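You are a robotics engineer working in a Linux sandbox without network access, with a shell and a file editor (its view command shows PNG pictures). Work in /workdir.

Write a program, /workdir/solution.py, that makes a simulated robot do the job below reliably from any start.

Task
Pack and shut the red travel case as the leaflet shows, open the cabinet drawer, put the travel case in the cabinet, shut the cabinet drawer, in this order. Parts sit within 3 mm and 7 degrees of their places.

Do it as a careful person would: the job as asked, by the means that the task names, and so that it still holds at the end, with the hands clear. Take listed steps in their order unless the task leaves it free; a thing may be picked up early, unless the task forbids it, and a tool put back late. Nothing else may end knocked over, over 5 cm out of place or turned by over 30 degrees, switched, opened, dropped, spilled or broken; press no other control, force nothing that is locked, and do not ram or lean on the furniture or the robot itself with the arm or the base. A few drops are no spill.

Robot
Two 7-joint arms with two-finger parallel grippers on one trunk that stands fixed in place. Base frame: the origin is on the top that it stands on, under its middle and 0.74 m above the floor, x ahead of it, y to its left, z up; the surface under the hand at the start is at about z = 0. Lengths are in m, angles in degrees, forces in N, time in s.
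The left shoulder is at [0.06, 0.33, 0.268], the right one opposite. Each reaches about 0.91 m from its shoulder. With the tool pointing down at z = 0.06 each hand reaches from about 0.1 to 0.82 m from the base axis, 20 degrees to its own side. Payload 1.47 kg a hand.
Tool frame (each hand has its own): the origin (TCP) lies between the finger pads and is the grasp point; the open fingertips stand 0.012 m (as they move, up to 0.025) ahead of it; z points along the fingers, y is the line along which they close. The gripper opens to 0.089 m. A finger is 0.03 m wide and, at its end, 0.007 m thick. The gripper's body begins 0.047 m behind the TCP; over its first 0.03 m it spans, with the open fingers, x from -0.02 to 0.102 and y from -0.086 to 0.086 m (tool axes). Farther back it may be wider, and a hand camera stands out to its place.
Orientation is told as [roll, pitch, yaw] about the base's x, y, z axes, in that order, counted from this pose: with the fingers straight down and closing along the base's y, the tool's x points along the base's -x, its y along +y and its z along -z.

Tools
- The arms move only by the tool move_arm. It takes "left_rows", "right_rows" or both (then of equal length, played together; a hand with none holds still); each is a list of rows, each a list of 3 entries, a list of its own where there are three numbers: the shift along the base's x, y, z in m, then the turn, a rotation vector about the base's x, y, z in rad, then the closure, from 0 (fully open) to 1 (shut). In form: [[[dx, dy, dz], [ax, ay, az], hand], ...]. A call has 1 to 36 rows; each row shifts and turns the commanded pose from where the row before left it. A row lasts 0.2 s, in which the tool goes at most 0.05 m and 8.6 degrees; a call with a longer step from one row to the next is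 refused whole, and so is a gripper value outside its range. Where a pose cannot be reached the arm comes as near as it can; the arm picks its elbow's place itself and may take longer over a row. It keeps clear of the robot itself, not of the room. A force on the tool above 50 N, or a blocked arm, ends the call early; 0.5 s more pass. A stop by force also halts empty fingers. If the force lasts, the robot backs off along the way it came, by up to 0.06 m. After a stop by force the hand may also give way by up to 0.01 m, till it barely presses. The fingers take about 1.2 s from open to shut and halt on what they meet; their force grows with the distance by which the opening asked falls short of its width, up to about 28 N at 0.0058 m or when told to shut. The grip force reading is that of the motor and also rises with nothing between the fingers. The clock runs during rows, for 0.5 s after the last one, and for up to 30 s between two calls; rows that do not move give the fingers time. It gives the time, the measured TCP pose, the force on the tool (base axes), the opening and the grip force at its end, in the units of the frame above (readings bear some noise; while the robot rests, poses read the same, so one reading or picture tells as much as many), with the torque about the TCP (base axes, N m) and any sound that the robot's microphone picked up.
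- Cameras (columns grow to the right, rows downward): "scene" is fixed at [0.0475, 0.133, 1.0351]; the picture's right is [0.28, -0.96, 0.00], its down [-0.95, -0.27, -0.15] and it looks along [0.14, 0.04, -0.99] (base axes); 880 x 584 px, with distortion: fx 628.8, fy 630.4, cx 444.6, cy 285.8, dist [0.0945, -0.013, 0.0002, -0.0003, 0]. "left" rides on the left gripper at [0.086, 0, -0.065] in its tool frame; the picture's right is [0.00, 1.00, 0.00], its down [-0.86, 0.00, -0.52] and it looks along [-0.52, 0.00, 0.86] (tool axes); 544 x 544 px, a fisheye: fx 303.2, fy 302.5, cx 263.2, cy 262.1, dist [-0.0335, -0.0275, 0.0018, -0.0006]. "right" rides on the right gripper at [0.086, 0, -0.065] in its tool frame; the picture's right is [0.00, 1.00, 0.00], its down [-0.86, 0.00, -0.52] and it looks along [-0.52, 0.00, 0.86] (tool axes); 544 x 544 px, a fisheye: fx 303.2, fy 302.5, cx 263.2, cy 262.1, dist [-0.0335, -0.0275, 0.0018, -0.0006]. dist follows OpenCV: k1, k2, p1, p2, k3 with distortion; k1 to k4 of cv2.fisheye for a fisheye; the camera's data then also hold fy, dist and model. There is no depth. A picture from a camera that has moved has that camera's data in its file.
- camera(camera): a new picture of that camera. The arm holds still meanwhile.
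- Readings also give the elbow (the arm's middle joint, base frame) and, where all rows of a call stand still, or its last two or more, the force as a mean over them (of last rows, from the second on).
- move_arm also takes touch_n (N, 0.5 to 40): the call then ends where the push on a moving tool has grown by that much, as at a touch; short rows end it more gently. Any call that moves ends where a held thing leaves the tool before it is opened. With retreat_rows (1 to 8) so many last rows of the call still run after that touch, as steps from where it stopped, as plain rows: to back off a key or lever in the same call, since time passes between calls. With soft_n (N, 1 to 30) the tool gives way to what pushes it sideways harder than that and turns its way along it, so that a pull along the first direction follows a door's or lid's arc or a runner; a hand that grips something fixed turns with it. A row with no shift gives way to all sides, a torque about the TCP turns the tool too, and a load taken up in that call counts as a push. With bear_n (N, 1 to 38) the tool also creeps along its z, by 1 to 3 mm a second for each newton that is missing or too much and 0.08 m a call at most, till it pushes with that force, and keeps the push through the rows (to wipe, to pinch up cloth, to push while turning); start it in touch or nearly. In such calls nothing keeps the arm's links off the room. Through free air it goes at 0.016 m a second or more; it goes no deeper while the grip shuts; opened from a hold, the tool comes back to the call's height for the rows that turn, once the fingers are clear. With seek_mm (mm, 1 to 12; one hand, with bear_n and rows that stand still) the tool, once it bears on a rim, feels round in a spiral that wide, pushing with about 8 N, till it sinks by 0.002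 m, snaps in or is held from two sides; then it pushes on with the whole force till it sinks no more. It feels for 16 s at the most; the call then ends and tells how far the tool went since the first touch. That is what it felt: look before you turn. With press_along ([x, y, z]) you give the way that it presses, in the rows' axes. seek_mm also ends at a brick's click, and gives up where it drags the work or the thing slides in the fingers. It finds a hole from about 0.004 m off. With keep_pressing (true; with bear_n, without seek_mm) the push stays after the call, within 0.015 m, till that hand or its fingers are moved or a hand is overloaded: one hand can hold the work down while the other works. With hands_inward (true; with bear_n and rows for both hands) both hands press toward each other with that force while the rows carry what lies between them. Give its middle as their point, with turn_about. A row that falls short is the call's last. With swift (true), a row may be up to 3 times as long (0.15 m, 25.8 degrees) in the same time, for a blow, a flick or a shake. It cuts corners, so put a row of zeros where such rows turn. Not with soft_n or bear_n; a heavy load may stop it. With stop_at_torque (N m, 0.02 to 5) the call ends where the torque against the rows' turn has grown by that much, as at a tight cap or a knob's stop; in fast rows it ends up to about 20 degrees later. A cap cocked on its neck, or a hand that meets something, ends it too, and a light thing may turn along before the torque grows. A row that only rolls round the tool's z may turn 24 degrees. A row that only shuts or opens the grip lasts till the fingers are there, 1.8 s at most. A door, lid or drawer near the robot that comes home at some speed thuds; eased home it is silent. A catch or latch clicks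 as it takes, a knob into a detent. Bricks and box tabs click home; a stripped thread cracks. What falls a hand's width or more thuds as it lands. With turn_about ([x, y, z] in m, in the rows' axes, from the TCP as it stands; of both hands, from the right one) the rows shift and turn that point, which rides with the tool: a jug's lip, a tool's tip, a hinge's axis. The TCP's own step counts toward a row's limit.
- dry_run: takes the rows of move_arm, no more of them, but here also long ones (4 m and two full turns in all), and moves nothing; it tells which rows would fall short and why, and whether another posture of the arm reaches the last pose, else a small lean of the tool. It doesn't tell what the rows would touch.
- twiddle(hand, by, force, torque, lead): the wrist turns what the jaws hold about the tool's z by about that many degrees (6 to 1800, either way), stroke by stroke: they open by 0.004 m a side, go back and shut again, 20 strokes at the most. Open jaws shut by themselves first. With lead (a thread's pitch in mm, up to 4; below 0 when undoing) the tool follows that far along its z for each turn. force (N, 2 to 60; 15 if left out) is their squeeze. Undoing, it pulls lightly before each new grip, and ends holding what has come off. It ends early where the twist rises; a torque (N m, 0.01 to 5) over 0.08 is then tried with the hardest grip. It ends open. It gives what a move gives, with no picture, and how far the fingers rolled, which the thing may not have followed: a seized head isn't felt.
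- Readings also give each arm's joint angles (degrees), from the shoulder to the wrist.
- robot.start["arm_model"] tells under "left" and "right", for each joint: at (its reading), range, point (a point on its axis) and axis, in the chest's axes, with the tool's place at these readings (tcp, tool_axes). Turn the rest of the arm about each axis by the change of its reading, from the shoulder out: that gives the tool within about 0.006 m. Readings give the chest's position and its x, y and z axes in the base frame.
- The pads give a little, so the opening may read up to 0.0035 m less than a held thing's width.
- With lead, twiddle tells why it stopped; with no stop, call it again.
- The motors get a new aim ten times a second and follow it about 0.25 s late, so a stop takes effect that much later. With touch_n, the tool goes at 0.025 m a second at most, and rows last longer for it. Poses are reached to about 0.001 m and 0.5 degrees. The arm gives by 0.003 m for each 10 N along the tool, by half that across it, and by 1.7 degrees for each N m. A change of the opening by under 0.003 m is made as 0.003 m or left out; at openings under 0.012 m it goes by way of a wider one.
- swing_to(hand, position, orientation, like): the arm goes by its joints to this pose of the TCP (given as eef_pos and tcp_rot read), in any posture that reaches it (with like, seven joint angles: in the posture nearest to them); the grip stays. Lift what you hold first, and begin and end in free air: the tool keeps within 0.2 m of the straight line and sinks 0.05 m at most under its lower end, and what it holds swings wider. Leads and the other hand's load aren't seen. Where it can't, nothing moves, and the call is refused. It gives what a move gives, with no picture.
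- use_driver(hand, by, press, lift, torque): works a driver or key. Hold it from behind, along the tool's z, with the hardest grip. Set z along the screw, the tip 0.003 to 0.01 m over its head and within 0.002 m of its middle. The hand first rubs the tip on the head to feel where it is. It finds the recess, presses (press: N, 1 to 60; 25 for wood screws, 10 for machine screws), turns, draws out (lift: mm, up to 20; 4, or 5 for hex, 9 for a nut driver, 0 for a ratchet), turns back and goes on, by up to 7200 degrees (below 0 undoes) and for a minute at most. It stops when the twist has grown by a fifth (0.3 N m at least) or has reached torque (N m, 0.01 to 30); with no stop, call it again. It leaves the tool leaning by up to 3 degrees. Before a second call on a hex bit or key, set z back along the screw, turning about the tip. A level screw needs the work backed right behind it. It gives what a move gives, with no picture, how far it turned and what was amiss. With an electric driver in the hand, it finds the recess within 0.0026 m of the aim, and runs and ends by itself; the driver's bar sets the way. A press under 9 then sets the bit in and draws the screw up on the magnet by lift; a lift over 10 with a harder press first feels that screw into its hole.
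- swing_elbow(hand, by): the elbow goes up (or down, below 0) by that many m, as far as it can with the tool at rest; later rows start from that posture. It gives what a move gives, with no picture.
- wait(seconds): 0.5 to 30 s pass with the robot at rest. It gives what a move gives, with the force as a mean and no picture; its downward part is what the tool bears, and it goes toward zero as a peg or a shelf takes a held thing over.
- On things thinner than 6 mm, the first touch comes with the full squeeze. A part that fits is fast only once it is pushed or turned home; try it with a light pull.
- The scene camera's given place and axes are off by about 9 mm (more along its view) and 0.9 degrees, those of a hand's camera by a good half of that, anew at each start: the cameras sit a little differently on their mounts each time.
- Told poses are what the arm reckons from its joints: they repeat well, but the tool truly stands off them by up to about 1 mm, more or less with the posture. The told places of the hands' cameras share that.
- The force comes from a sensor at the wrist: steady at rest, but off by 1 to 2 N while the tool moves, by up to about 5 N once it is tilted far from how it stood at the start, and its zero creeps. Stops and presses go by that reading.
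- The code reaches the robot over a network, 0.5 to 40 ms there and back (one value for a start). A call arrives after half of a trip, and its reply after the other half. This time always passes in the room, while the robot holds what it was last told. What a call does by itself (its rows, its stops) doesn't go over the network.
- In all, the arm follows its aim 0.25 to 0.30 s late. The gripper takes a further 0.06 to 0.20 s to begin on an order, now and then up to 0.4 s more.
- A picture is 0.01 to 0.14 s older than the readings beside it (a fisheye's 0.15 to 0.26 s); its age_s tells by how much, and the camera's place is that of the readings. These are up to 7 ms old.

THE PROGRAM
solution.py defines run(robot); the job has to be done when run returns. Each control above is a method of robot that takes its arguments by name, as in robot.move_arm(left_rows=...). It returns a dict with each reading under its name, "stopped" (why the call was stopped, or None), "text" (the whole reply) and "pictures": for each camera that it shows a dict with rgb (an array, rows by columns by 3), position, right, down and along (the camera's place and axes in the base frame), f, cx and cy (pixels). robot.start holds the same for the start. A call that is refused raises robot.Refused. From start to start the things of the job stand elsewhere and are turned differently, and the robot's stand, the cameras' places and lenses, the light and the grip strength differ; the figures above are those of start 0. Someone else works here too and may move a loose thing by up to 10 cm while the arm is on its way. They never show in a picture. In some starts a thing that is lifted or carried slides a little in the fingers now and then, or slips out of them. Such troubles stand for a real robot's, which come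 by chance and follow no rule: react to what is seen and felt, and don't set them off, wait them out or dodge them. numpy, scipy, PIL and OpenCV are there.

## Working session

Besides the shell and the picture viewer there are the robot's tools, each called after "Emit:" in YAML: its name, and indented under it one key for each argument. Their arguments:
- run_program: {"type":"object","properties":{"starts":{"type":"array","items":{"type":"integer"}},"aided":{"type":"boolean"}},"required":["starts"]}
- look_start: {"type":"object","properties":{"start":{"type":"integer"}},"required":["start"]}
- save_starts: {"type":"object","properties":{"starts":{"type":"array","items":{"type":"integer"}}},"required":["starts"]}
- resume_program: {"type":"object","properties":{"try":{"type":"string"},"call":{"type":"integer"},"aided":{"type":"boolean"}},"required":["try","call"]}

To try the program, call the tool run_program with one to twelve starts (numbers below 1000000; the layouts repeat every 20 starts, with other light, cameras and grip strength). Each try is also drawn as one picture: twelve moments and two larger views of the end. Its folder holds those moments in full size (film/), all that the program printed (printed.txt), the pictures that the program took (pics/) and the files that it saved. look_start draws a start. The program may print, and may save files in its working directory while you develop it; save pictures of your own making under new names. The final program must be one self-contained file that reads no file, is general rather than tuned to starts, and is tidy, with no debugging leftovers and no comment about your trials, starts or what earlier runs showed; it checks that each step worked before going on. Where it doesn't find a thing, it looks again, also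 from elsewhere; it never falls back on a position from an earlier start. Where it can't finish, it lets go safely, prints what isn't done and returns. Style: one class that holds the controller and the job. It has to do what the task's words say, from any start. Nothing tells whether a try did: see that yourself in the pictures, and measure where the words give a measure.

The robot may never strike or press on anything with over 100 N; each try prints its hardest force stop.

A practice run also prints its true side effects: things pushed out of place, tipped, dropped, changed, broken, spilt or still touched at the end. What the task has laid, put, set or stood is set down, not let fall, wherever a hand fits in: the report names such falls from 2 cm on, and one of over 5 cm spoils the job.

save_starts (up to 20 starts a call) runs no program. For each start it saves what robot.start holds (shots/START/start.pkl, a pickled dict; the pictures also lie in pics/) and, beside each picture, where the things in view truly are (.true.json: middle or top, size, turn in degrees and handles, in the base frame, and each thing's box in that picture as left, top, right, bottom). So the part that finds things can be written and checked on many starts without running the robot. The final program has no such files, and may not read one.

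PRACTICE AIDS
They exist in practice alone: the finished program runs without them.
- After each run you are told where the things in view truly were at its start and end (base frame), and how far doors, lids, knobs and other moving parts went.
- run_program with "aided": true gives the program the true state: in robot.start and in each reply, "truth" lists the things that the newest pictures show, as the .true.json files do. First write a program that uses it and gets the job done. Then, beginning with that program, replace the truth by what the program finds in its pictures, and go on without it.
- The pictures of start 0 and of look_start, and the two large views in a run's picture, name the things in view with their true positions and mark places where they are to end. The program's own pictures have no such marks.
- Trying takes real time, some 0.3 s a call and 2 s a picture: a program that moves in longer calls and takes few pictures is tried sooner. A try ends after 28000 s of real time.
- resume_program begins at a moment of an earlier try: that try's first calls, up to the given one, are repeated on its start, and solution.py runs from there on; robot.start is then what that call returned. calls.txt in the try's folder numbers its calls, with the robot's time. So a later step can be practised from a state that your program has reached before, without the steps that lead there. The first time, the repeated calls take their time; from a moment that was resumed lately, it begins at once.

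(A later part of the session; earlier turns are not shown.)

```bash
cd /workdir && cat dev/a_head.py dev/b_geo.py dev/d_plan.py
```

```text
"""Pack the manicure set, shut its travel case and put the case away in the cabinet drawer.

Lengths are in mm and angles in degrees. A place is (x, y, yaw) on the table. A pose is
(x, y, z, yaw, pitch, roll) of a TCP: with all angles zero the fingers point down and the hand's
camera is on the side of the robot; a positive pitch raises the camera.
"""
from collections import namedtuple
from contextlib import contextmanager, suppress
from functools import partial
from itertools import product

import cv2
import numpy as np
from scipy.ndimage import gaussian_filter1d, map_coordinates
from scipy.optimize import least_squares
from scipy.spatial.transform import Rotation

Setback = RuntimeError

# ---------------------------------------------------------------------------------- the robot

SHOULDER = {'left': np.array([60., 330, 268]), 'right': np.array([60., -330, 268])}
OTHER = {'left': 'right', 'right': 'left'}
SIDE = {'left': 1, 'right': -1}
PARK = {'left': np.array([245., 680, 210, -118, 0, 0]), 'right': np.array([210., -610, 300, 118, 0, 0])}
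LOOKOUTS = [('right', 300, -170), ('left', 300, 250), ('right', 330, -400), ('left', 330, 470),
            ('right', 240, -60), ('left', 240, 100)]
COLUMNS = [(60, 330, 62), (60, -330, 62), (10, 0, 55)]  # x, y, radius
HAND_BALLS = np.array([[0, 0, 8, 17], [0, 42, -66, 30], [0, -42, -66, 30], [50, 0, -62, 24], [86, 0, -65, 21],
                       [0, 0, -120, 42], [0, 0, -180, 46], [0, 0, -247, 50]], float)  # x, y, z, radius
CAMERA = np.array([86., 0, -65])
SIGHT = np.array([-.309, 0, .951])  # the line of sight through the picture's free part
FULL_GAP = 88.8
FINGER = 7.  # thickness at the tip
PINCH = 20.5  # how far ahead of the TCP a tool is taken over from the other hand

# --------------------------------------------------------------------------------- the things

# The case's frame lies on the middle of its hinge, with y toward the lid. As the leaflet shows,
# each tool ends centred under the loop of its lane with its tip toward -x, the lid's tools first.
LOOP_X, LOOP_MOUTH = -22., -16.5
LID_FLOOR, BASE_FLOOR, RIM, HINGE, SHUT_HEIGHT = 6.7, 5., 13.4, 13.7, 27.5
HALF = 29.  # from the hinge to the middle of the shut case
RAIL_TOP = 18.
DRAWER_TRAVEL, DRAWER_FLOOR = 135., 23.5
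BODY_PITCHES = (0, 12, 25)  # of a grip across the shut case

# lane: y in the case; berth: y on the rest; profile: (x, half width) from the tip to the rear;
# grip and heel: x and height at which the fingertips hold and push the tool; feed: depth in the
# loop, first and last pitch and skew with which it is laid, so that the fingers clear the walls.
Tool = namedtuple('Tool', 'name lane floor berth length width height profile grip heel feed')
TOOLS = [
    Tool('cuticle pusher', 45.3, LID_FLOOR, -48, 80, 6, 4,
         [(-39.5, 1.2), (-34.5, 2.7), (-22.5, 1.2), (-16.5, 3), (24.5, 3), (27.5, 1.2), (34.5, 2), (40.5, .3)],
         (30, -.8), (24, 1.3), (19, -7, -2, -4.5)),
    Tool('ear pick', 28.8, LID_FLOOR, 48, 74, 5, 4,
         [(-37, .8), (-32, 2), (-29, .9), (-15, .9), (-9, 2.5), (36, 2.5), (37, 1.5)],
         (37.5, -1.8), (37, .5), (21, -7, -2.5, 0)),
    Tool('nail file', 12.3, LID_FLOOR, -16, 80, 9, 4,
         [(-40, .3), (-32, 3), (-25, 4), (-10, 4.4), (35, 4.6), (40, 2)],
         (41, -1), (39.5, .5), (20, -7.5, -2.5, 5)),
    Tool('fingernail clipper', -12.3, BASE_FLOOR, -80, 52, 10, 7,
         [(-26, 1.5), (-20, 3.2), (-10, 4.6), (0, 5), (26, 5)],
         (30, 2.7), (26, .8), (5, -10, -10, 0)),
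    Tool('toenail clipper', -45.3, BASE_FLOOR, 16, 62, 12, 7,
         [(-31, 2), (-23, 4), (-12, 5.5), (0, 6), (31, 6)],
         (35, 2.7), (31, .8), (5, -8, -8, 0)),
    Tool('tweezers', -28.8, BASE_FLOOR, 80, 78, 8, 5,
         [(-38, 1.8), (-29, 3.3), (-19, 4.1), (16, 4.1), (40, 1.3)],
         (22, -.6), (39, .5), (14, -6, -2, 0)),
]

# Boxes for keeping clear of things: half length along x, lowest y, highest y, top.
SOLIDS = {'case': [(70, -57, 57, 15)], 'shut case': [(70, -29, 29, 28)], 'rest': [(40, -100, 100, 25)],
          'cabinet': [(129, -94, 94, 92)], 'drawer': [(108, -89, 60, 63), (121, -89, -72, 77), (11, -118, -89, 55)]}


def rectangle(x0, x1, y0, y1):
    return np.array([[x0, y0], [x1, y0], [x1, y1], [x0, y1]], float)


def outline(corners, low, high, facing=1):
    """Stations (x, y, normal x, normal y, low z, high z) on the sides of a polygon."""
    stations = []
    for a, b in zip(corners, np.roll(corners, -1, 0)):
        length = np.linalg.norm(b - a)
        x, y = (b - a) / length
        stations += [[*(a + s * np.array([x, y])), facing * y, -facing * x, low, high]
                     for s in np.linspace(9, length - 9, 20 if length > 100 else 12)]
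    return np.array(stations)


def leaflet_strip(up, columns, half, weight):
    """A level strip of the leaflet's leaning face, that far up from its lower edge."""
    y = .47 * up - 96.5
    return Layer('pink', .88 * up, [rectangle(x - half, x + half, y - 5, y + 5) for x in columns], weight, 0)


# How things look from above: the cell of the finest search and layers of colour. A layer with a
# rim also asks that its colour ends at its polygons.
Layer = namedtuple('Layer', 'colour height polygons weight rim')
HALVES = [rectangle(-67.4, 67.4, 3.15, 54.2), rectangle(-67.4, 67.4, -54.2, -3.15)]
CABINET_TOP = rectangle(-126, 126, -91.5, 91.5)
PATTERNS = {
    'case': (1, [Layer('red', 11, HALVES, 1, 10), Layer('black', 10, [rectangle(-27, -17, -52, 52)], .3, 0)]),
    'shut case': (1, [Layer('red', 22, [rectangle(-69, 69, -27.5, 27.5)], 1, 10)]),
    'rest': (1, [Layer('brown', 6, [rectangle(-40, 40, -100, 100)], 1, 10),
                 Layer('blue', 22, [rectangle(-36, 36, 77, 83)], .3, 0)]),
    **dict.fromkeys(('cabinet', 'shut cabinet'), (2, [Layer('orange', 92, [CABINET_TOP], 1, 25)])),
    'drawer': (.5, [Layer('warm', 73, [rectangle(-110, 110, 0, 6)], 1, 0),
                    Layer('warm', 73, [rectangle(-110, 110, -6, 0)], -1, 0)]),
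    'knob': (.5, [Layer('golden', 44, [rectangle(-11, 11, -6, 6)], 1, 4)]),
    'leaflet': (2, [leaflet_strip(up, (-133, 0, 133), 45, .25) for up in (48, 95, 172, 205)]
                + [leaflet_strip(up, (0,), 200, -.3) for up in (8, 137)]
                + [leaflet_strip(up, (-200, -67, 67, 200), 8, -.3) for up in (72, 190)]),
}
PATTERNS.update({tool.name: (.4, [Layer('blue' if tool.name == 'tweezers' else 'light', .7 * tool.height, [
    np.array(tool.profile + [(x, -y) for x, y in tool.profile[::-1]], float)], 1, 2)]) for tool in TOOLS})

SPREADS = {'cabinet': 80, 'leaflet': 60}  # how far these may be turned from facing the robot

# Sharp edges for exact fits: the colour that ends at them, and their stations. A drawer that is
# nearly shut would pass for the cabinet's front edge, so the back edge serves then.
EDGES = {'case': ('green', np.vstack([outline(half, 11.7, RIM, -1) for half in HALVES])),
         'cabinet': ('orange', np.array([s for s in outline(CABINET_TOP, 86, 92) if s[1] < 30])),
         'shut cabinet': ('orange', np.array([s for s in outline(CABINET_TOP + [0, -1], 86, 92) if s[1] > -90]))}


# ----------------------------------------------------------------------------------- geometry

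def at(place, x=0., y=0., z=0., yaw=0., pitch=0., roll=0.):
    """Poses given in the frame of a place, in the base frame. All arguments broadcast."""
    place = np.asarray(place, float)
    cos, sin = np.cos(np.radians(place[..., 2])), np.sin(np.radians(place[..., 2]))
    return np.stack(np.broadcast_arrays(place[..., 0] + cos * x - sin * y, place[..., 1] + sin * x + cos * y,
                                        z, place[..., 2] + yaw, pitch, roll), -1)


def shifted(place, x=0., y=0., yaw=0.):
    return at(place, x, y, 0., yaw)[..., [0, 1, 3]]


def local(place, points):
    """x and y of points in the frame of a place."""
    cos, sin = np.cos(np.radians(place[..., 2])), np.sin(np.radians(place[..., 2]))
    x, y = points[..., 0] - place[..., 0], points[..., 1] - place[..., 1]
    return cos * x + sin * y, cos * y - sin * x


def axes(pose):
    turn = Rotation.from_euler('ZYX', pose[..., 3:].reshape(-1, 3), degrees=True)
    return (turn.as_matrix() * [-1, 1, -1]).reshape(pose.shape[:-1] + (3, 3))


def by(pose, point):
    """The pose that brings this point of the tool frame to where `pose` has the TCP."""
    return np.concatenate([pose[..., :3] - axes(pose) @ np.asarray(point, float), pose[..., 3:]], -1)


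def raised(pose, height):
    return pose + np.multiply.outer(height, [0, 0, 1, 0, 0, 0])


def wrap(angle):
    return (angle + 180) % 360 - 180


def remoteness(places, place):
    """How far places are from one, a degree counting as much as a millimetre."""
    return np.linalg.norm(places[..., :2] - place[:2], axis=-1) + abs(wrap(places[..., 2] - place[2]))


def ramp(value, zero, one):
    return np.clip((value - zero) / (one - zero), 0, 1)


def dot(a, b):
    return (a * b).sum(-1)


def unit(vector):
    return vector / (np.linalg.norm(vector, axis=-1, keepdims=True) + 1e-9)


def grid(*values):
    """All combinations of the values, one array for each argument."""
    return np.array(list(product(*values)), float).T


def fingertip(gap):
    """How far the fingertips stand ahead of the TCP."""
    return 25.2 - (gap - 18) ** 2 / 390


def footprint(name, place):
    """Points on the table around a thing."""
    half, y0, y1, _ = SOLIDS[name][0]
    x, y = grid(np.linspace(-half, half, 4), np.linspace(y0, y1, 4))
    return at(np.asarray(place)[..., None, :], x, y)[..., :3]


def distance(points, name, place):
    """From points to a thing; below zero inside it."""
    x, y = local(place, points)
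    z = points[..., 2] + 0 * x
    if name == 'leaflet':
        return np.max([abs(x) - 210, z - 265, .47 * z - .88 * (y + 97)], 0)
    sides = np.array([[abs(x) - half, np.maximum(y0 - y, y - y1), z - top] for half, y0, y1, top in SOLIDS[name]])
    return (np.linalg.norm(np.maximum(sides, 0), axis=1) + np.minimum(sides.max(1), 0)).min(0)


def clearance(points, things, columns=COLUMNS):
    """From points to the nearest of these things and the robot's columns."""
    shoulder = 15 * ramp(points[..., 2], 110, 150)
    return np.min([np.hypot(points[..., 0] - x, points[..., 1] - y) - radius - shoulder for x, y, radius in columns]
                  + [distance(points, name, place) for name, place in things.items()], 0)


def relief(case, rest):
    """What a dropped tool can come to lie on, as boxes (place, x0, x1, y0, y1, low, high)."""
    return ([(case, -70, 70, -57, 0, 0, BASE_FLOOR), (case, -70, 70, 0, 57, 0, LID_FLOOR)]
            + [(case, x - 2, x + 2, -56, 56, 0, RIM) for x in (-68.5, 68.5)]
            + [(case, -69, 69, y - half, y + half, 0, RIM) for y, half in ((-55.5, 2), (0, 3), (55.5, 2))]
            + [(rest, -40, 40, -100, 100, 0, 6)]
            + [(rest, x - 3, x + 3, -100, 100, 0, RAIL_TOP) for x in (-17.5, 17.5)])


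def ground(points, boxes):
    """The height of what lies under points."""
    heights = []
    for place, x0, x1, y0, y1, _, high in boxes:
        x, y = local(place, points)
        heights.append(high * ((x0 < x) & (x < x1) & (y0 < y) & (y < y1)))
    return np.max(heights, 0)


def settled(places, length, boxes):
    """The height of the middle and the rise per mm of rods (x, y, yaw, point of balance) that lie on boxes."""
    x, balance = np.linspace(2, length / 2, 11), places[:, 3:]
    before, behind = (ground(at(places[:, None], np.clip(balance + side * x, -length / 2, length / 2)), boxes)
                      for side in (-1, 1))
    rise = (behind[:, None] - before[..., None]) / (x + x[:, None])
    height = (before[..., None] + rise * x[:, None]).reshape(len(places), -1)
    rise = rise.reshape(height.shape)[np.arange(len(places)), height.argmax(1)]
    return height.max(1) - rise * balance[:, 0], rise


def hand_balls(pose, load=()):
    """Centres and radii of balls that cover a hand and the points that it holds (tool frame)."""
    balls = np.array([*HAND_BALLS, *([*point, 0] for point in load)])
    return pose[..., None, :3] + np.einsum('...ij,kj->...ki', axes(pose), balls[:, :3]), balls[:, 3]


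def hand_clearance(pose, things, load=(), columns=()):
    """From a hand to the nearest thing or column."""
    centres, radii = hand_balls(pose, load)
    return (clearance(centres, things, columns) - radii).min(-1)


def hands_apart(poses, other):
    (centres, radii), (others, _) = hand_balls(poses), hand_balls(other)
    return (np.linalg.norm(centres[..., None, :] - others, axis=-1) - radii[:, None] - radii).min((-1, -2))


def posture(hand, pose):
    """With the elbow up: the wrist from the shoulder, the wrist's bend, and the last joint's angle."""
    frame = axes(pose)
    ahead = frame[..., 2]
    flange = pose[..., :3] - 246.7 * ahead - SHOULDER[hand]
    forearm = flange * [1, 1, 0]
    for _ in range(5):
        outward = unit(forearm - dot(forearm, ahead)[..., None] * ahead)
        wrist = flange - 76 * outward
        span = np.linalg.norm(wrist, axis=-1, keepdims=True)
        rise = np.arcsin(unit(wrist)[..., 2:]) + np.arccos(np.clip((span ** 2 - 34786) / (595.4 * span), -1, 1))
        elbow = 297.7 * (np.cos(rise) * unit(wrist * [1, 1, 0]) + np.sin(rise) * [0, 0, 1])
        forearm = unit(wrist - elbow) - [0, 0, .2]
    bend = np.arccos(np.clip(dot(unit(forearm), ahead), -1, 1))
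    twist = np.arctan2(-dot(outward, frame[..., 1]), dot(outward, frame[..., 0]))
    return wrist, np.degrees(bend), np.degrees(twist)


def room(hand, pose, things, load=()):
    """The least margin of a pose to the arm's limits, to the rest of the robot and to things."""
    wrist, bend, twist = posture(hand, pose)
    span = np.linalg.norm(wrist, axis=-1)
    columns = COLUMNS + [(*SHOULDER[OTHER[hand]][:2], 77)]
    return np.min([span - 140, 635 - span, 2 * (bend - 10), 2 * (165 - bend), 2 * (172 - abs(twist)),
                   hand_clearance(pose, things, load, columns),
                   clearance(wrist + SHOULDER[hand], things, columns) - 52], 0)


def bearing(hand, points):
    return np.degrees(np.arctan2(points[..., 1] - SHOULDER[hand][1], points[..., 0] - SHOULDER[hand][0]))


def winding(hand, pose):
    """A pose's angles with the yaw told from the shoulder, on the branch that the last joint takes."""
    twist = posture(hand, pose)[2]
    return np.r_[twist + wrap(bearing(hand, pose) - pose[3] - 180 - twist), pose[4:]]


def routes(hand, start, goal):
    """Ways that rise from one pose, go level and sink to another, with their costs: dearer if they
    go higher or lower than the higher end, are bowed, or turn first or last instead of on the way."""
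    first, last = winding(hand, start), winding(hand, goal)
    way = goal[:2] - start[:2]
    steps = np.linspace(0, 1, int(max(np.linalg.norm(way) / 40, abs(last - first).max() / 7.5)) + 2)[:, None]
    timings = [(steps, steps, 0), (np.vstack([0 * steps, steps]), np.vstack([steps, 1 + 0 * steps]), 2),
               (np.vstack([steps, 1 + 0 * steps]), np.vstack([0 * steps, steps]), 2)]
    low, high = sorted((start[2], goal[2]))
    heights = np.r_[high + np.array([0, 15, 35, 70, 120, 190, 270]), np.arange(low, high - 30, 50)]
    for height, bow, (gone, turned, cost) in product(heights, (0, 100, -100), timings):
        points = start[:2] + gone * way + bow * np.sin(np.pi * gone) * unit(way[::-1] * [-1, 1])
        angles = first + turned * (last - first)
        angles[:, 0] = bearing(hand, points) - angles[:, 0] - 180
        up, down = (raised(end, np.arange(45, height - end[2], 45)) for end in (start, goal))
        yield (np.vstack([up, np.c_[points, np.full(len(points), height), angles], down[::-1]]),
               cost + abs(height - high) / 40 + abs(bow) / 30)

# ----------------------------------------------------------------- where the hands have to go

def sighting(point, span, yaw, pitch):
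    """Poses from which the camera sees a point at that distance."""
    return by(at([*point[:2], 0], 0, 0, point[2], yaw, pitch), CAMERA + span * SIGHT)


def hinge_grip(case, x, flip):
    return at(case, x, 0, 34, flip)


def rest_grip(rest, end, flip):
    """Across the ends of the rails."""
    return at(rest, 0, 103 * end, 32, 90 + flip)


def withdrawal(pose, way):
    """From a grip back along the fingers, then up."""
    back = by(pose, [0, 0, way])
    return [back, raised(back, 35)]


def stray_grips(tool, lie, boxes):
    """Grips across a tool that lies anywhere, as (pose, x on the tool, gap, how far above the tool's
    underside the fingertips have to stay for what lies beside it)."""
    for x, gap, lean in product(np.linspace(-.3, .4, 8) * tool.length, tool.width + np.array([14, 7]), (0, 15, -15)):
        along, across = grid(np.linspace(-16, 16, 17), np.linspace(-1, 1, 17) * (gap / 2 + FINGER + 1))
        slope, under = -np.tan(np.radians(lean)), lie[3] + x * lie[4]
        z = max((ground(at(lie, x + along, across), boxes) - along * slope).max(), under - 3)
        above = z - under - 8 * abs(lie[4] - slope)
        for flip, pitch in ((0, lean), (180, -lean)):
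            yield by(at(lie, x, 0, z, flip, pitch), [0, 0, fingertip(gap)]), x, gap, above


def spindle(hold, point):
    """For the other hand to take a held tool end on at a point of the holding hand's frame: a pose
    in front of the tool, the grip, and the grip after a quarter turn about the tool's length."""
    end_on = by(hold, np.negative(point)) - [0, 0, 0, 0, 90, 0]
    turn = Rotation.from_euler('ZYX', end_on[3:], degrees=True) * Rotation.from_euler('z', -90, degrees=True)
    poses = end_on, end_on, np.r_[end_on[:3], turn.as_euler('ZYX', degrees=True)]
    return np.array([by(pose, [0, 0, fingertip(0) + way]) for pose, way in zip(poses, (70, 0, 0))])


def holder(case, x, z):
    """With the fingertips over the case's front end, leaning away from it."""
    return by(at(case, x, 0, z, 0, -25), [0, 0, fingertip(58)])


def lid_grip(case, lifted, side):
    """With a corner of the fingertips on the lid's end wall, when the lid is lifted by that angle."""
    cos, sin = np.cos(np.radians(lifted)), np.sin(np.radians(lifted))
    pitch = side * (46 + 8 * side - lifted)
    return by(at(case, 68.7, 36 * cos + 5.2 * sin, HINGE + 36 * sin - 5.2 * cos, 90 * side, pitch),
              [-15 * side, 0, 25.2])


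def lid_arcs(case, step):
    """For either way round of the hand: a nearly upright pose over the lid, a leaning one, the grips
    that raise the lid, and two poses that leave it."""
    arcs = [[lid_grip(case, lifted, side) for lifted in range(0, 103, step)] for side in (1, -1)]
    return np.array([[raised(grips[0], 80) * [1, 1, 1, 1, .3, 1], raised(grips[0], 40), *grips,
                      *withdrawal(grips[-1], 18)] for grips in arcs])


def astride(case, ajar, flip):
    """The pose and gap with a finger on either side of the edge of a lid that is ajar by that angle."""
    cos, sin = np.cos(np.radians(ajar)), np.sin(np.radians(ajar))
    gap = (10 * cos + HINGE) / sin + 4
    return at(case, 35, gap / 2 - 57 * cos - 1, HINGE + 57 * sin - 10 + fingertip(gap), flip), gap


def body_grip(shut, base, flip, pitch):
    """Across the shut case, down over the walls of its lower half."""
    return by(at(shut, 0, 0, base + 8.5, flip, pitch), [0, 0, fingertip(56)])


def drawer_grips():
    """Grips in the drawer's frame, as (pose, gap before, width, least opening of the drawer)."""
    knob = [(by(at([0, 0, 0], 0, -118, 44, 90 * side, -side * lean, roll), [0, 0, 12]), 45, 22, 0)
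            for side, lean, roll in product((1, -1), (10, 25), (0, 20, -20, 35, -35))]
    panel = [(by(at([0, 0, 0], x, -83.5, 64, flip, pitch), [0, 0, 25]), 30, 12, 50)
             for x, flip, pitch in product((0, 70, -70), (0, 180), (0, 25))]
    return knob + panel


def packing_room(case, things):
    """The least margin of both hands' work at the open case."""
    work = [('left', holder(case, -72, 13)), ('right', at(case, 41, 0, 75))]
    work += [('right', at(case, x, y, 32, yaw)) for y in (-40, 40) for x, yaw in ((45, 0), (55, -90), (12, -90))]
    return np.min([room(hand, pose, things) for hand, pose in work]
                  + [clearance(footprint('case', case), things).min(-1)], 0)


def arc_room(hand, arcs, things):
    """The margin along a lid's arcs, in which the wrist must not get in front of the other arm."""
    wrists = posture(hand, arcs)[0] + SHOULDER[hand]
    return np.minimum(room(hand, arcs, things), (wrists[..., 0] + SIDE[hand] * wrists[..., 1]) / 2).min(1)


def lid_room(hand, case, things):
    """The margin of a hand that raises and lowers the lid."""
    lowering = [room(hand, astride(case, 30, flip)[0], things) for flip in (0, 180)]
    return np.minimum(arc_room(hand, lid_arcs(case, 17), things).max(0), np.max(lowering, 0))


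def drawer_strokes(cabinet, out, goal, things):
    """Ways to slide the drawer toward a goal as (hand, poses, gap, width, how far out at the end),
    first those that get farthest and have most room."""
    stops, strokes = np.linspace(out, goal, 12), []
    for hand, (grip, gap, width, least) in product(SIDE, drawer_grips()):
        poses = at(shifted(cabinet, 0, -stops), *grip)
        margins = np.minimum(room(hand, poses, things), room(hand, withdrawal(poses, 45)[1], things))
        margins = np.minimum.accumulate(np.minimum(margins, np.where(stops < least, -1, 30)))
        most = (margins > 0).sum()
        for count in range(most, 1, -3):
            worth = count + margins[count - 1] / 20 - abs(grip[5]) / 100
            strokes.append((-worth, (hand, poses[:count], gap, width, stops[count - 1])))
    return [stroke for _, stroke in sorted(strokes, key=lambda entry: entry[0])]


def drawer_room(cabinet):
    """From the feet of the robot's columns to the drawer, at each mm of its way out."""
    drawers = shifted(cabinet[..., None, :], 0, -1 - np.arange(DRAWER_TRAVEL))
    return np.min([distance(np.array([x, y, 0]), 'drawer', drawers) - radius - 16 for x, y, radius in COLUMNS], 0)


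def drawer_limit(cabinet):
    return np.cumprod(drawer_room(cabinet) > 0).sum()


def nudged(cabinet, aside, back):
    """Where the cabinet gets to when its knob is pushed so far."""
    return shifted(cabinet, .58 * aside, back, .27 * aside)


def berth_in_drawer(cabinet, out):
    """The place for the shut case at which a hand fits between the drawer's front and the cabinet."""
    return shifted(cabinet, 0, -163 + (DRAWER_TRAVEL - out) / 2)


def body_room(hand, shut, base, things):
    """The margin of the best grip across the shut case."""
    return np.max([room(hand, body_grip(shut, base, flip, pitch), things)
                   for flip, pitch in product((0, 180), BODY_PITCHES)], 0)


def picking_room(rest, things):
    return np.min([room('right', at(rest, 35, y, z), things) for y in (-80, 0, 80) for z in (43, 90)], 0)


def sweep(start, goal):
    """Places along a straight slide, in the last but one axis."""
    return start + np.linspace(0, 1, 7)[:, None] * (goal - start)[..., None, :]


def spots(yaws):
    return grid(range(150, 451, 20), range(-260, 261, 20), yaws).T
```

```bash
cd /workdir && sed -n 1,540p dev/e_job.py
```

```text
class Job:
    """The controller of the two arms and the steps of the job."""

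    def __init__(self, robot):
        self.robot = robot
        self.readings = robot.start
        self.aim = {hand: self.pose(hand) for hand in SIDE}
        self.opening = {hand: self.gap(hand) for hand in SIDE}
        self.mount = {hand: np.zeros(6) for hand in SIDE}
        self.load = {hand: [] for hand in SIDE}  # points of what a hand holds, in its tool frame
        self.level = 0.  # the table's height as the right arm tells it
        self.things = {}  # the places of all that stands on the table
        self.homes = {}  # where things stood that had to be moved aside
        self.laid = set()  # the tools that lie in their lanes
        self.portraits = {}  # how the tools first looked on the rest
        self.lost = []  # places at which something left a hand
        self.swung = []  # places of the case at which a hand set out to swing its lid
        self.balked = []  # hands that could not bring the case to a place

    # ------------------------------------------------------------------------------ controller

    def pose(self, hand):
        return np.r_[1000 * np.array(self.readings[hand + '_eef_pos']), self.readings[hand + '_tcp_rot'][::-1]]

    def gap(self, hand):
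        return 1000 * self.readings[hand + '_finger_gap']

    def bulk(self, hand):
        """The outer corners of the fingertips and the points of what they hold, in the tool frame."""
        half, tip = self.opening[hand] / 2 + FINGER, fingertip(self.opening[hand])
        return [*product((15, -15), (half, -half), [tip]), *self.load[hand]]

    def rows(self, hand, poses, pace, turn_pace):
        rows, last = [], self.aim[hand]
        closure = float(np.clip(1 - self.opening[hand] / FULL_GAP, 0, 1))
        for pose in poses:
            shift, turn = pose[:3] - last[:3], Rotation.from_matrix(axes(pose) @ axes(last).T).as_rotvec()
            count = int(max(np.linalg.norm(shift) / pace, np.degrees(np.linalg.norm(turn)) / turn_pace)) + 1
            rows += [[(shift / count / 1000).tolist(), (turn / count).tolist(), closure]] * count
            last = pose
        return rows

    def move(self, hand, poses, pace=45., touch=None):
        """Go through poses at so many mm a row. With touch, stop at that force and tell whether it came."""
        poses = np.atleast_2d(poses)
        rows = self.rows(hand, poses, pace, min(pace, 8.3))
        self.aim[hand] = poses[-1]
        for first in range(0, len(rows), 36):
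            limits = {'touch_n': touch} if touch else {}
            reply = self.readings = self.robot.move_arm(**{hand + '_rows': rows[first:first + 36]}, **limits)
            if reply['stopped'] or 'short by' in reply['text']:
                self.aim[hand] = self.pose(hand)
                if touch and 'as much as was asked' in str(reply['stopped']):
                    return True
                if 'left the tool' in str(reply['stopped']) and len(self.load[hand]):
                    self.lose(hand)
                raise Setback(f"the {hand} arm stopped: {reply['stopped'] or 'out of reach'}")
        return False

    def trim(self, hand, tolerance=.3):
        """Take out what the tool still stands off its aim."""
        goal, pose = self.aim[hand], self.pose(hand)
        if np.linalg.norm(goal[:3] - pose[:3]) > tolerance:
            self.aim[hand] = pose
            self.move(hand, goal)

    def shove(self, hand, pose):
        """Go level to a pose against friction, making up for what the arm gives, and ease off there."""
        for _ in range(3):
            self.move(hand, self.aim[hand] + (pose - self.pose(hand)) * [1, 1, 0, 0, 0, 0], 2)
        self.move(hand, np.r_[self.pose(hand)[:2], self.aim[hand][2:]], 3)

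    def fingers(self, hand, gap):
        if gap != self.opening[hand]:
            self.opening[hand] = gap
            self.move(hand, self.aim[hand])
        return self.gap(hand)

    def reaches(self, hand, poses):
        poses = poses[np.unique(np.linspace(0, len(poses) - 1, 36).round().astype(int))]
        return 'short' not in self.robot.dry_run(**{hand + '_rows': self.rows(hand, poses, np.inf, np.inf)})['text']

    def swing(self, hand, pose, joints, twist=0.):
        """Go to a pose by the joints, with that twist in the upper arm and the last four joints near these."""
        azimuth = bearing(hand, posture(hand, pose)[0] + SHOULDER[hand])
        self.readings = self.robot.swing_to(hand=hand, like=[-SIDE[hand] * azimuth - twist, 0, twist, *joints],
                                            position=(pose[:3] / 1000).tolist(), orientation=pose[:2:-1].tolist())
        self.aim[hand] = self.pose(hand)

    def swing_up(self, hand, x, y):
        """Rise above all things, and swing to look down from there with the arm in a plain posture."""
        with suppress(Setback):
            self.move(hand, raised(self.aim[hand], max(330 - self.aim[hand][2], 0)))
        pose = np.array([x, y, 330., 180, 15, 0])
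        self.swing(hand, pose, [110, 0, 80, -SIDE[hand] * bearing(hand, pose)])

    def untwist(self, hand):
        """Undo the twist that the upper arm gathers as it moves, which would narrow its reach.
        The hand strays meanwhile, so it first rises, the higher the more twist there is."""
        joints, pose = self.readings[hand + '_joint angles'], self.aim[hand]
        if abs(joints[2]) > 45 and not len(self.load[hand]):
            free = max(hand_clearance(pose, self.things, self.bulk(hand)), 20)
            rise = max(60 - free, min(4 * abs(joints[2]) - 130, 300) - pose[2], 0)
            with suppress(Setback, self.robot.Refused):
                self.move(hand, raised(pose, rise))
                self.swing(hand, self.aim[hand], joints[3:])

    def route(self, hand, goal, then=()):
        """A way to a pose over the top of things, or None unless that and the poses to follow are in reach."""
        ways, other, bulk = [], self.aim[OTHER[hand]], self.bulk(hand)
        worst = max(22, 18 - room(hand, self.aim[hand], self.things, bulk))
        for way, cost in routes(hand, self.aim[hand], goal):
            apart = hands_apart(way, other) - min(hands_apart(self.aim[hand], other) - 8, 25)
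            lack = np.maximum(10 - np.minimum(room(hand, way, self.things, bulk), apart), 0)
            cruise = way[way[:, 2] == way[:, 2].max()]
            if lack.max() < worst and hand_clearance(cruise, self.things, bulk).min() > 1:
                ways.append((cost + lack.max() + lack.mean(), way))
        ways = [way for _, way in sorted(ways, key=lambda entry: entry[0])[:5]]
        low = [self.kept_low(hand, way) for way in ways[:3]]
        ways = ([*way, goal] for way in (low + ways if len(self.load[hand]) else ways + low))
        return next((way for way in ways if self.reaches(hand, np.array([*way, *then]))), None)

    def kept_low(self, hand, way):
        """A way that rises only where it has to."""
        low = raised(way, np.minimum(self.aim[hand][2] - way[:, 2], 0))
        count = np.cumprod(room(hand, low, self.things, self.bulk(hand)) > 4).sum()
        return [*low[:count], *way[count - 1:]] if count else way

    def travel(self, hand, goal, then=(), pace=45.):
        """Go to a pose if there is a route, and tell whether there was."""
        way = self.route(hand, goal, then)
        if way:
            self.move(hand, way, pace)
            self.trim(hand, 1.2)
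        return bool(way)

    def approach(self, hand, plans, but=(), cost=0., pace=45.):
        """Of several plans (option, step, pose), go to the start of the best one and give its index."""
        self.untwist(hand)
        plans = np.array(plans, ndmin=3)
        turn = np.array([abs(winding(hand, plan[0]) - winding(hand, self.aim[hand])).max() for plan in plans])
        margins = np.minimum(room(hand, plans, self.obstacles(*but)).min(1),
                             hand_clearance(plans[:, 0], self.obstacles(*but), self.bulk(hand)[:4], COLUMNS))
        order = np.argsort(cost + turn / 30 - np.minimum(margins, 15))
        for index in order[margins[order] > -12][:6]:
            if self.travel(hand, plans[index, 0], plans[index, 1:], pace):
                return index
        raise Setback(f'the {hand} arm finds no way there')

    def obstacles(self, *but):
        return {name: place for name, place in self.things.items() if name not in but}

    def park(self, hand):
        if np.linalg.norm(self.aim[hand][:3] - PARK[hand][:3]) > 20:
            self.approach(hand, PARK[hand])

    def make_way(self, hand):
        """Park the other arm for a hand's work at the drawer. If that is near the left shoulder,
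        turn the shoulder ahead, which takes its housing out of the right hand's way."""
        self.park(OTHER[hand])
        free = distance(SHOULDER['left'] * [1, 1, 0], 'drawer', shifted(self.things['cabinet'], 0, -DRAWER_TRAVEL))
        if hand == 'right' and free < 110 and self.readings['left_joint angles'][0] < -20:
            self.swing('left', PARK['left'], [116, -10, 80, 8], -35)

    def touch_down(self, hand, pose):
        """Feel for a surface that the tool should meet at this pose; give the height at the touch."""
        if self.move(hand, raised(pose, 4), 5, touch=2) or not self.move(hand, raised(pose, -5), 1, touch=1.5):
            raise Setback('a surface is not where it seems')
        return self.pose(hand)[2]

    def grasp(self, hand, pose, gap, width, play=5.):
        """Come down on a thing with the fingers at that gap, and close them on its width."""
        self.fingers(hand, gap)
        if self.move(hand, pose, 5, touch=3) and np.linalg.norm(self.aim[hand][:3] - pose[:3]) > play:
            raise Setback('the fingers met something on the way down')
        if not max(width - 4, .8) < self.fingers(hand, 0) < width + 2.5:
            self.release(hand, gap)
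            raise Setback('the grip missed')

    def release(self, hand, gap, rise=40):
        self.load[hand] = []
        self.fingers(hand, gap)
        self.move(hand, raised(self.aim[hand], np.array([12, rise])), 12)

    def take_along(self, hand, name):
        """Count a thing to the hand that has grasped it, no longer to the table."""
        points = footprint(name, self.things[name])
        self.load[hand] = (points - self.aim[hand][:3]) @ axes(self.aim[hand])
        return self.things.pop(name)

    def lose(self, hand):
        self.load[hand] = []
        self.lost.append(by(self.aim[hand], [-30, 0, -20])[[0, 1, 3]])

    def let_go(self):
        """Draw the hands back, an empty one first, and set down what is held where it is."""
        for hand in sorted(SIDE, key=lambda hand: len(self.load[hand])):
            self.aim[hand] = self.pose(hand)
            if len(self.load[hand]):
                self.move(hand, raised(self.aim[hand], 27 - self.aim[hand][2]), 4, touch=3)
                self.lose(hand)
            if self.aim[hand][2] < 200:
                self.fingers(hand, self.opening[hand] or self.gap(hand) + 8)
                self.back_off(hand)

    def back_off(self, hand):
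        """Draw a hand back along its fingers and up. If the arm can't, take the roomiest steps that it can."""
        try:
            self.move(hand, withdrawal(self.aim[hand], 45), 12)
        except Setback:
            x, y, rise, lean = grid((0, 35, -35), (0, 35, -35), (10, 40), (1, .7))
            for _ in range(3):
                now = self.aim[hand]
                poses = at(now[[0, 1, 3]], x, y, now[2] + rise, 0, *np.outer(now[4:], lean))
                poses = poses[np.argsort(-room(hand, poses, self.things, self.bulk(hand)) - rise / 2)]
                self.move(hand, next((pose for pose in poses if self.reaches(hand, pose[None])), now), 12, touch=5)

    # --------------------------------------------------------------------------------- looking

    def picture(self, hand):
        self.readings = self.robot.wait(seconds=.6)
        picture = self.robot.camera(camera=hand)['pictures'][hand]
        return make_view(picture, self.pose(hand), self.gap(hand), self.mount[hand])

    def look(self, hand, point, span):
        """A view from straight above a point, with little turning of the hand."""
        turn, pitch = grid(range(-180, 180, 20), (18, 6, 30))
        poses = by(at([*point[:2], self.aim[hand][3]], 0, 0, point[2] + span, turn, pitch), CAMERA)
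        self.approach(hand, poses[:, None], cost=abs(pitch - 18) / 4)
        return self.picture(hand)

    def locate(self, hand, name, span=160, base=0.):
        """Look closely at a thing, following it if it has been moved. Gives the last view."""
        for far in (0, 1, 0, 1, 0):
            known = self.things[name]
            view = self.look(hand, [*known[:2], base + 10], span + 150 * far)
            place = self.recognise(view, name, known, 60 + 100 * far, base)
            if place is not None:
                self.things[name] = place
                if not far and np.linalg.norm(place[:2] - known[:2]) < 30:
                    return view
        self.survey([name])
        raise Setback(f'the {name} was not where it had been')

    def recognise(self, view, name, near, reach, base=0.):
        """The place of a thing if a view shows it within a reach of a place, else None."""
        place, score = match([view], name, near, reach, 60, base)
        if score < .3:
            return None
        if name in EDGES:
            place, _ = fit(view, name, place, not view['mount'].any()) or (None, None)
        return place

    def follow_case(self, view):
        """Update the open case's place from a view, or from a new one. Gives the view that showed it."""
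        place = self.recognise(view, 'case', self.things['case'], 25)
        if place is None:
            return self.locate('right', 'case')
        self.things['case'] = place
        return view

    def survey(self, names=('case', 'rest', 'cabinet', 'leaflet')):
        """Find things from high above, from more places as long as one of them is in doubt."""
        fresh = self.readings is self.robot.start
        views = [make_view(self.robot.start['pictures'][hand], self.aim[hand], self.gap(hand), self.mount[hand])
                 for hand in SIDE if fresh]
        found = {name: (None, .25) for name in names}
        for count, (hand, x, y) in enumerate(LOOKOUTS):
            if count > 1 or not fresh:
                self.park(OTHER[hand])
            self.swing_up(hand, x, y)
            views.append(self.picture(hand))
            for name, some in product(names, (views, views[-1:])):
                sighted = match(some, name, np.array([400., 0, -90]), (600, 350), SPREADS.get(name, 180))
                found[name] = max(found[name], sighted, key=lambda entry: entry[1])
            self.things.update({name: place for name, (place, _) in found.items() if place is not None})
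            if count > 0 and min(score for _, score in found.values()) > .42:
                break
        missing = [name for name, (place, _) in found.items() if place is None]
        if missing:
            raise Setback('not to be seen: ' + ', '.join(missing))
        self.things.setdefault('drawer', self.things['cabinet'])

    def calibrate(self, hand):
        """Find how the hand's camera truly sits, from views of the open case from all sides."""
        self.park(OTHER[hand])
        self.mount[hand][:] = 0
        self.locate(hand, 'case', 190)
        views, traces = [], []
        for twist, span, pitch, aside in ((260, 170, 18, 55), (260, 170, 18, -55), (180, 240, 18, 0),
                                          (100, 170, 18, 55), (100, 170, 18, -55), (150, 150, 0, 0)):
            point = np.r_[self.things['case'][:2], 10]
            turn, lean = grid((0, 20, -20, 45, -45), (0, 12, -12, 25, -25))
            poses = by(sighting(point, span, bearing(hand, point) - twist + turn, pitch + lean), [0, aside, 0])
            self.approach(hand, poses[:, None], cost=abs(turn) / 8 + abs(lean) / 4)
            views.append(self.picture(hand))
            found = fit(views[-1], 'case', match(views[-1:], 'case', self.things['case'], 20, 5)[0], 1)
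            if not found:
                raise Setback('the case does not show clearly')
            traces.append(found[1])
        place, mount, misfit = solve(views, traces, self.things['case'], self.mount[hand], 1, .5)
        if misfit > .45:
            raise Setback('the views of the case disagree')
        self.things['case'], self.mount[hand][:] = place, mount

    # ----------------------------------------------------------------------------- making room

    def plan_table(self):
        """Places for the case and the rest at which the hands have room, moving both little and
        not carrying the case over the tools."""
        fixed, case, rest = self.obstacles('case', 'rest'), self.things['case'], self.things['rest']
        cases = np.vstack([case, spots(range(-140, -39, 10))])
        case_worth = np.minimum(packing_room(cases, fixed), 22) - 100 * (abs(wrap(cases[:, 2] + 90)) > 51)
        case_worth += np.clip(np.max([lid_room(hand, cases, fixed) for hand in SIDE], 0), 0, 20) / 3
        case_worth -= 8 * ramp(cases[:, 1], 100, 200)
        case_worth[0] += 4
        rests = np.vstack([rest, rest + grid(range(-100, 241, 20), range(-300, 161, 20), range(-60, 61, 20)).T])
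        rests = rests[(picking_room(rests, fixed) > 0) | (np.arange(len(rests)) == 0)]
        slides = sweep(rest, rests)
        dragging = np.max([room('right', rest_grip(slides, end, flip), fixed).min(1)
                           for end, flip in product((1, -1), (0, 180))], 0)
        dragging = np.minimum(dragging, clearance(footprint('rest', slides[:, 1:]), fixed).min((1, 2)) + 5)
        dragging[0] = np.inf
        rest_worth = np.minimum(np.minimum(picking_room(rests, fixed), dragging), 22)
        rest_worth -= np.linalg.norm((rests - rest) * [1, 1, 3], axis=1) / 50
        rest_worth[0] += 8
        cases, case_worth = cases[case_worth > 0], case_worth[case_worth > 0]
        keep = np.argsort(-rest_worth)[:300]
        rests, rest_worth = rests[keep], rest_worth[keep]
        if not len(cases):
            raise Setback('there is no room to work at the case')
        apart = np.array([distance(footprint('case', cases), 'rest', place).min(-1) for place in rests])
        path = at(sweep(case, cases))
        passing = np.maximum([distance(path, 'rest', place).min(-1) for place in rests],
                             distance(path, 'rest', rest).min(-1))
        worth = rest_worth[:, None] + case_worth + np.minimum(apart - 30, 0) + np.minimum(passing - 55, 0) / 4
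        r, c = np.unravel_index(worth.argmax(), worth.shape)
        return cases[c], rests[r]

    def arrange(self):
        """Bring the case and the rest to where the two hands can work on them."""
        self.park('left')
        self.locate('right', 'rest', 230)
        case, rest = self.plan_table()
        if np.linalg.norm(rest - self.things['rest']) > 1:
            swept = footprint('rest', sweep(self.things['rest'], rest)).reshape(-1, 3)
            if distance(swept, 'case', self.things['case']).min() < 15:
                asides = np.vstack([case, spots(case[2:])])
                free = np.min([distance(swept, 'case', asides[:, None]).min(-1) - 10,
                               room('right', hinge_grip(asides, 5, 0), self.obstacles('case')),
                               clearance(footprint('case', asides), self.obstacles('case')).min(-1)], 0)
                self.move_case(asides[np.argmax(np.minimum(free, 15) - np.linalg.norm(asides - case, axis=1) / 50)])
            self.drag_rest(rest)
        self.move_case(case)

    def move_case(self, goal):
        """Carry the open case by its hinge, beside the tools if it holds any."""
        for _ in range(3):
            self.locate('right', 'case')
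            off = self.things['case'] - goal
            if np.linalg.norm(off[:2]) < 8 and abs(wrap(off[2])) < 5:
                return
            x, flip = grid((38,) if self.laid else (5, 38, -48), (0, 180))
            here, there = hinge_grip(self.things['case'], x, flip), hinge_grip(goal, x, flip)
            plans = np.stack([raised(here, 25), here], 1)
            ending = np.minimum(room('right', there, self.obstacles('case')), 15)
            index = self.approach('right', plans, ['case'], abs(x) / 10 - ending)
            self.grasp('right', here[index], 26, 7)
            self.carry('right', 'case', goal, there[index], 15)
            self.release('right', 22)
        raise Setback('the case does not stay where it is put')

    def carry(self, hand, name, goal, pose, height):
        """Lift the grasped case, take it to a place and lower it till it stands. If the arm can't
        bring it there, take it back."""
        width, start, origin = self.gap(hand), self.aim[hand], self.take_along(hand, name)
        hover = partial(self.approach, hand, but=['drawer', 'cabinet'], pace=25)
        try:
            self.move(hand, raised(start, 12), 5)
            hover(raised(pose, height))
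            if abs(self.gap(hand) - width) > 3:
                raise Setback('the case has slipped')
            self.move(hand, raised(pose, -2), 3, touch=3)
        except Setback:
            if len(self.load[hand]):
                self.balked.append(hand)
                goal, pose = origin, start
                hover(raised(pose, height))
                self.move(hand, raised(pose, -2), 3, touch=3)
                self.release(hand, width + 8)
            raise
        finally:
            self.things[name] = goal + np.r_[self.aim[hand][:2] - pose[:2], self.aim[hand][3] - pose[3]]

    def drag_rest(self, goal):
        """Slide the rest over the table by the end of its rails."""
        for _ in range(3):
            self.locate('right', 'rest', 230)
            start = self.things['rest']
            goal = np.r_[goal[:2], start[2] + wrap(2 * (goal[2] - start[2])) / 2]
            if np.linalg.norm(start - goal) < 8:
                return
            plans = [rest_grip(sweep(start, goal), end, flip) for end, flip in product((1, -1), (0, 180))]
            plan = plans[self.approach('right', [[raised(plan[0], 30), *plan] for plan in plans], ['rest'])]
            self.grasp('right', plan[0], 62, 41)
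            self.homes.setdefault('rest', start)
            self.things['rest'] = goal
            self.move('right', plan, 5, touch=12)
            self.release('right', 55)
        raise Setback('the rest does not stay where it is put')

    # --------------------------------------------------------------------------------- packing

    def feel_level(self):
        """Touch the floor of the case, to know heights as the right arm tells them."""
        self.park('left')
        self.locate('right', 'case')
        self.fingers('right', 0)
        pose = at(self.things['case'], 35, -29, BASE_FLOOR + fingertip(0))
        self.approach('right', [raised(pose, 20), pose], ['case'])
        self.level = self.touch_down('right', pose) - pose[2]
        self.release('right', 30)

    def pack(self, tool):
        """Bring a tool from the rest under its loop."""
        self.park('left')
        case, rest, fixed = self.things['case'], self.things['rest'], self.obstacles('case', 'rest')
        if min(packing_room(case, fixed), picking_room(rest, fixed)) < -3 or abs(wrap(case[2] + 90)) > 65:
            self.arrange()
        if tool.name not in self.laid:
            self.pick(tool)
            try:
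                self.lay(tool)
            finally:
                if len(self.load['right']) and tool.name not in self.laid:
                    self.put_on_rest(tool, tool.grip[0])
        self.push_home(tool)
        self.lost.clear()

    def pick(self, tool):
        """Take a tool from its berth. One that fell is first brought back there and turned as it had
        lain: it is upside down if it looks unlike its portrait, unless its other face did more so."""
        other_face = 0
        for count in range(8):
            view, place = self.inspect(tool, .43 - .03 * count if self.lost else .33)
            if place is None or abs(wrap(place[2] - self.things['rest'][2])) > 90:
                other_face = unlike = 0
                if not self.retrieve(tool, self.find(tool) if place is None else np.r_[place, RAIL_TOP, 0]):
                    continue
                place = shifted(self.things['rest'], 0, tool.berth)
                self.move('right', at(place, tool.grip[0], 0, 90))
            else:
                first = self.portraits.setdefault(tool.name, portrait(view, tool, place))
                unlike = unlikeness(view, tool, place, first) if self.lost or count else 0
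            self.lift(tool, place)
            if self.edgewise(tool):
                self.turn_over(tool, 1)
            elif unlike > max(.1, .8 * other_face):
                self.turn_over(tool, 2)
                other_face = unlike
            else:
                return
            self.put_on_rest(tool, tool.grip[0])
        raise Setback(f'the {tool.name} does not lie as it should')

    def inspect(self, tool, least):
        """A view of a tool's berth, and the tool's place if it fits there that well, either way round."""
        for again in (False, True):
            if again:
                self.locate('right', 'rest', 230)
            berth = shifted(self.things['rest'], 0, tool.berth)
            self.approach('right', at(berth, tool.grip[0], 0, 90))
            self.fingers('right', tool.width + 14)
            view = self.picture('right')
            (ahead, score), (behind, rival) = (match([view], tool.name, berth + [0, 0, turn], (10, 8), 10, RAIL_TOP)
                                               for turn in (0, 180))
            if max(score, rival) > least:
                return view, behind if rival > score and self.lost else ahead
        return view, None

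    def lift(self, tool, place):
        """Feel for the rails beside a tool in its berth, and take it by its rear end."""
        (grip_x, grip_z), gap = tool.grip, tool.width + 14
        self.fingers('right', gap)
        pose = at(place, 28, 0, RAIL_TOP + fingertip(gap))
        self.move('right', raised(pose, 12), 15)
        rail = self.touch_down('right', pose)
        self.move('right', [raised(self.aim['right'], 1), at(place, grip_x, 0, rail + max(grip_z, 1)),
                            at(place, grip_x, 0, rail + grip_z)], 8)
        self.pinch(tool, grip_x, self.pose('right')[2] - rail + fingertip(gap))

    def pinch(self, tool, x, depth):
        """Close on a tool whose underside is that far ahead of the TCP, and raise it."""
        if not .5 < self.fingers('right', 0) < tool.width + 2.5:
            raise Setback(f'the grip missed the {tool.name}')
        self.load['right'] = [[x + side * tool.length / 2, 0, depth] for side in (1, -1)]
        self.move('right', raised(self.aim['right'], 20), 6)

    def edgewise(self, tool):
        return self.gap('right') < (tool.width + tool.height) / 2

    def surroundings(self, tool):
        """The loops and the other tools, as boxes."""
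        case, boxes = self.things['case'], []
        for other in TOOLS:
            packed = other.name in self.laid
            place = shifted(case, LOOP_X, other.lane) if packed else shifted(self.things['rest'], -1, other.berth)
            x, y, low = other.length / 2 + 3, other.width / 2 + 2.5, other.floor if packed else RAIL_TOP
            boxes += [(place, -x, x, -y, y, low, low + other.height)] * (other is not tool)
        return boxes + [(case, -28, -15.5, -54, 54, 5, 11)]

    def find(self, tool):
        """Look for a stray tool: where something left a hand, round its berth and round the case."""
        self.locate('right', 'case')
        self.fingers('right', 0)
        case, rest, known = self.things['case'], self.things['rest'], self.surroundings(tool)

        def seek(centre, span, reach):
            points = [at(centre + [0, 0, turn], span / 4)[:3] for turn in (0, 120, 240)]
            views = [oddities(self.look('right', point, span), case, rest, known) for point in points]
            return find_stray(views, tool, centre, reach, relief(case, rest) + known, self.obstacles('case', 'rest'))

        finds = []
        for centre in [*self.lost[-1:], shifted(rest, 0, tool.berth), case, shifted(rest, -90), shifted(rest, 110)]:
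            with suppress(Setback):
                finds.append(seek(centre, 190, 100))
                if finds[-1][1] > .3:
                    break
        lie, score = max(finds, key=lambda entry: entry[1], default=(None, 0))
        if score < .1:
            raise Setback(f'the {tool.name} is not to be seen')
        return seek(lie[:3], 140, 10)[0]

    def retrieve(self, tool, lie):
        """Lay a stray tool in its berth, and tell whether it lies there on its edge. One that may
        not come to be level in the hand is laid on the bare table instead, to be taken anew."""
        boxes = relief(self.things['case'], self.things['rest']) + self.surroundings(tool)
        poses, x, gap, above = map(np.array, zip(*stray_grips(tool, lie, boxes)))
        poses, flip = raised(poses, self.level), (poses[:, 3] - lie[2]).round()
```

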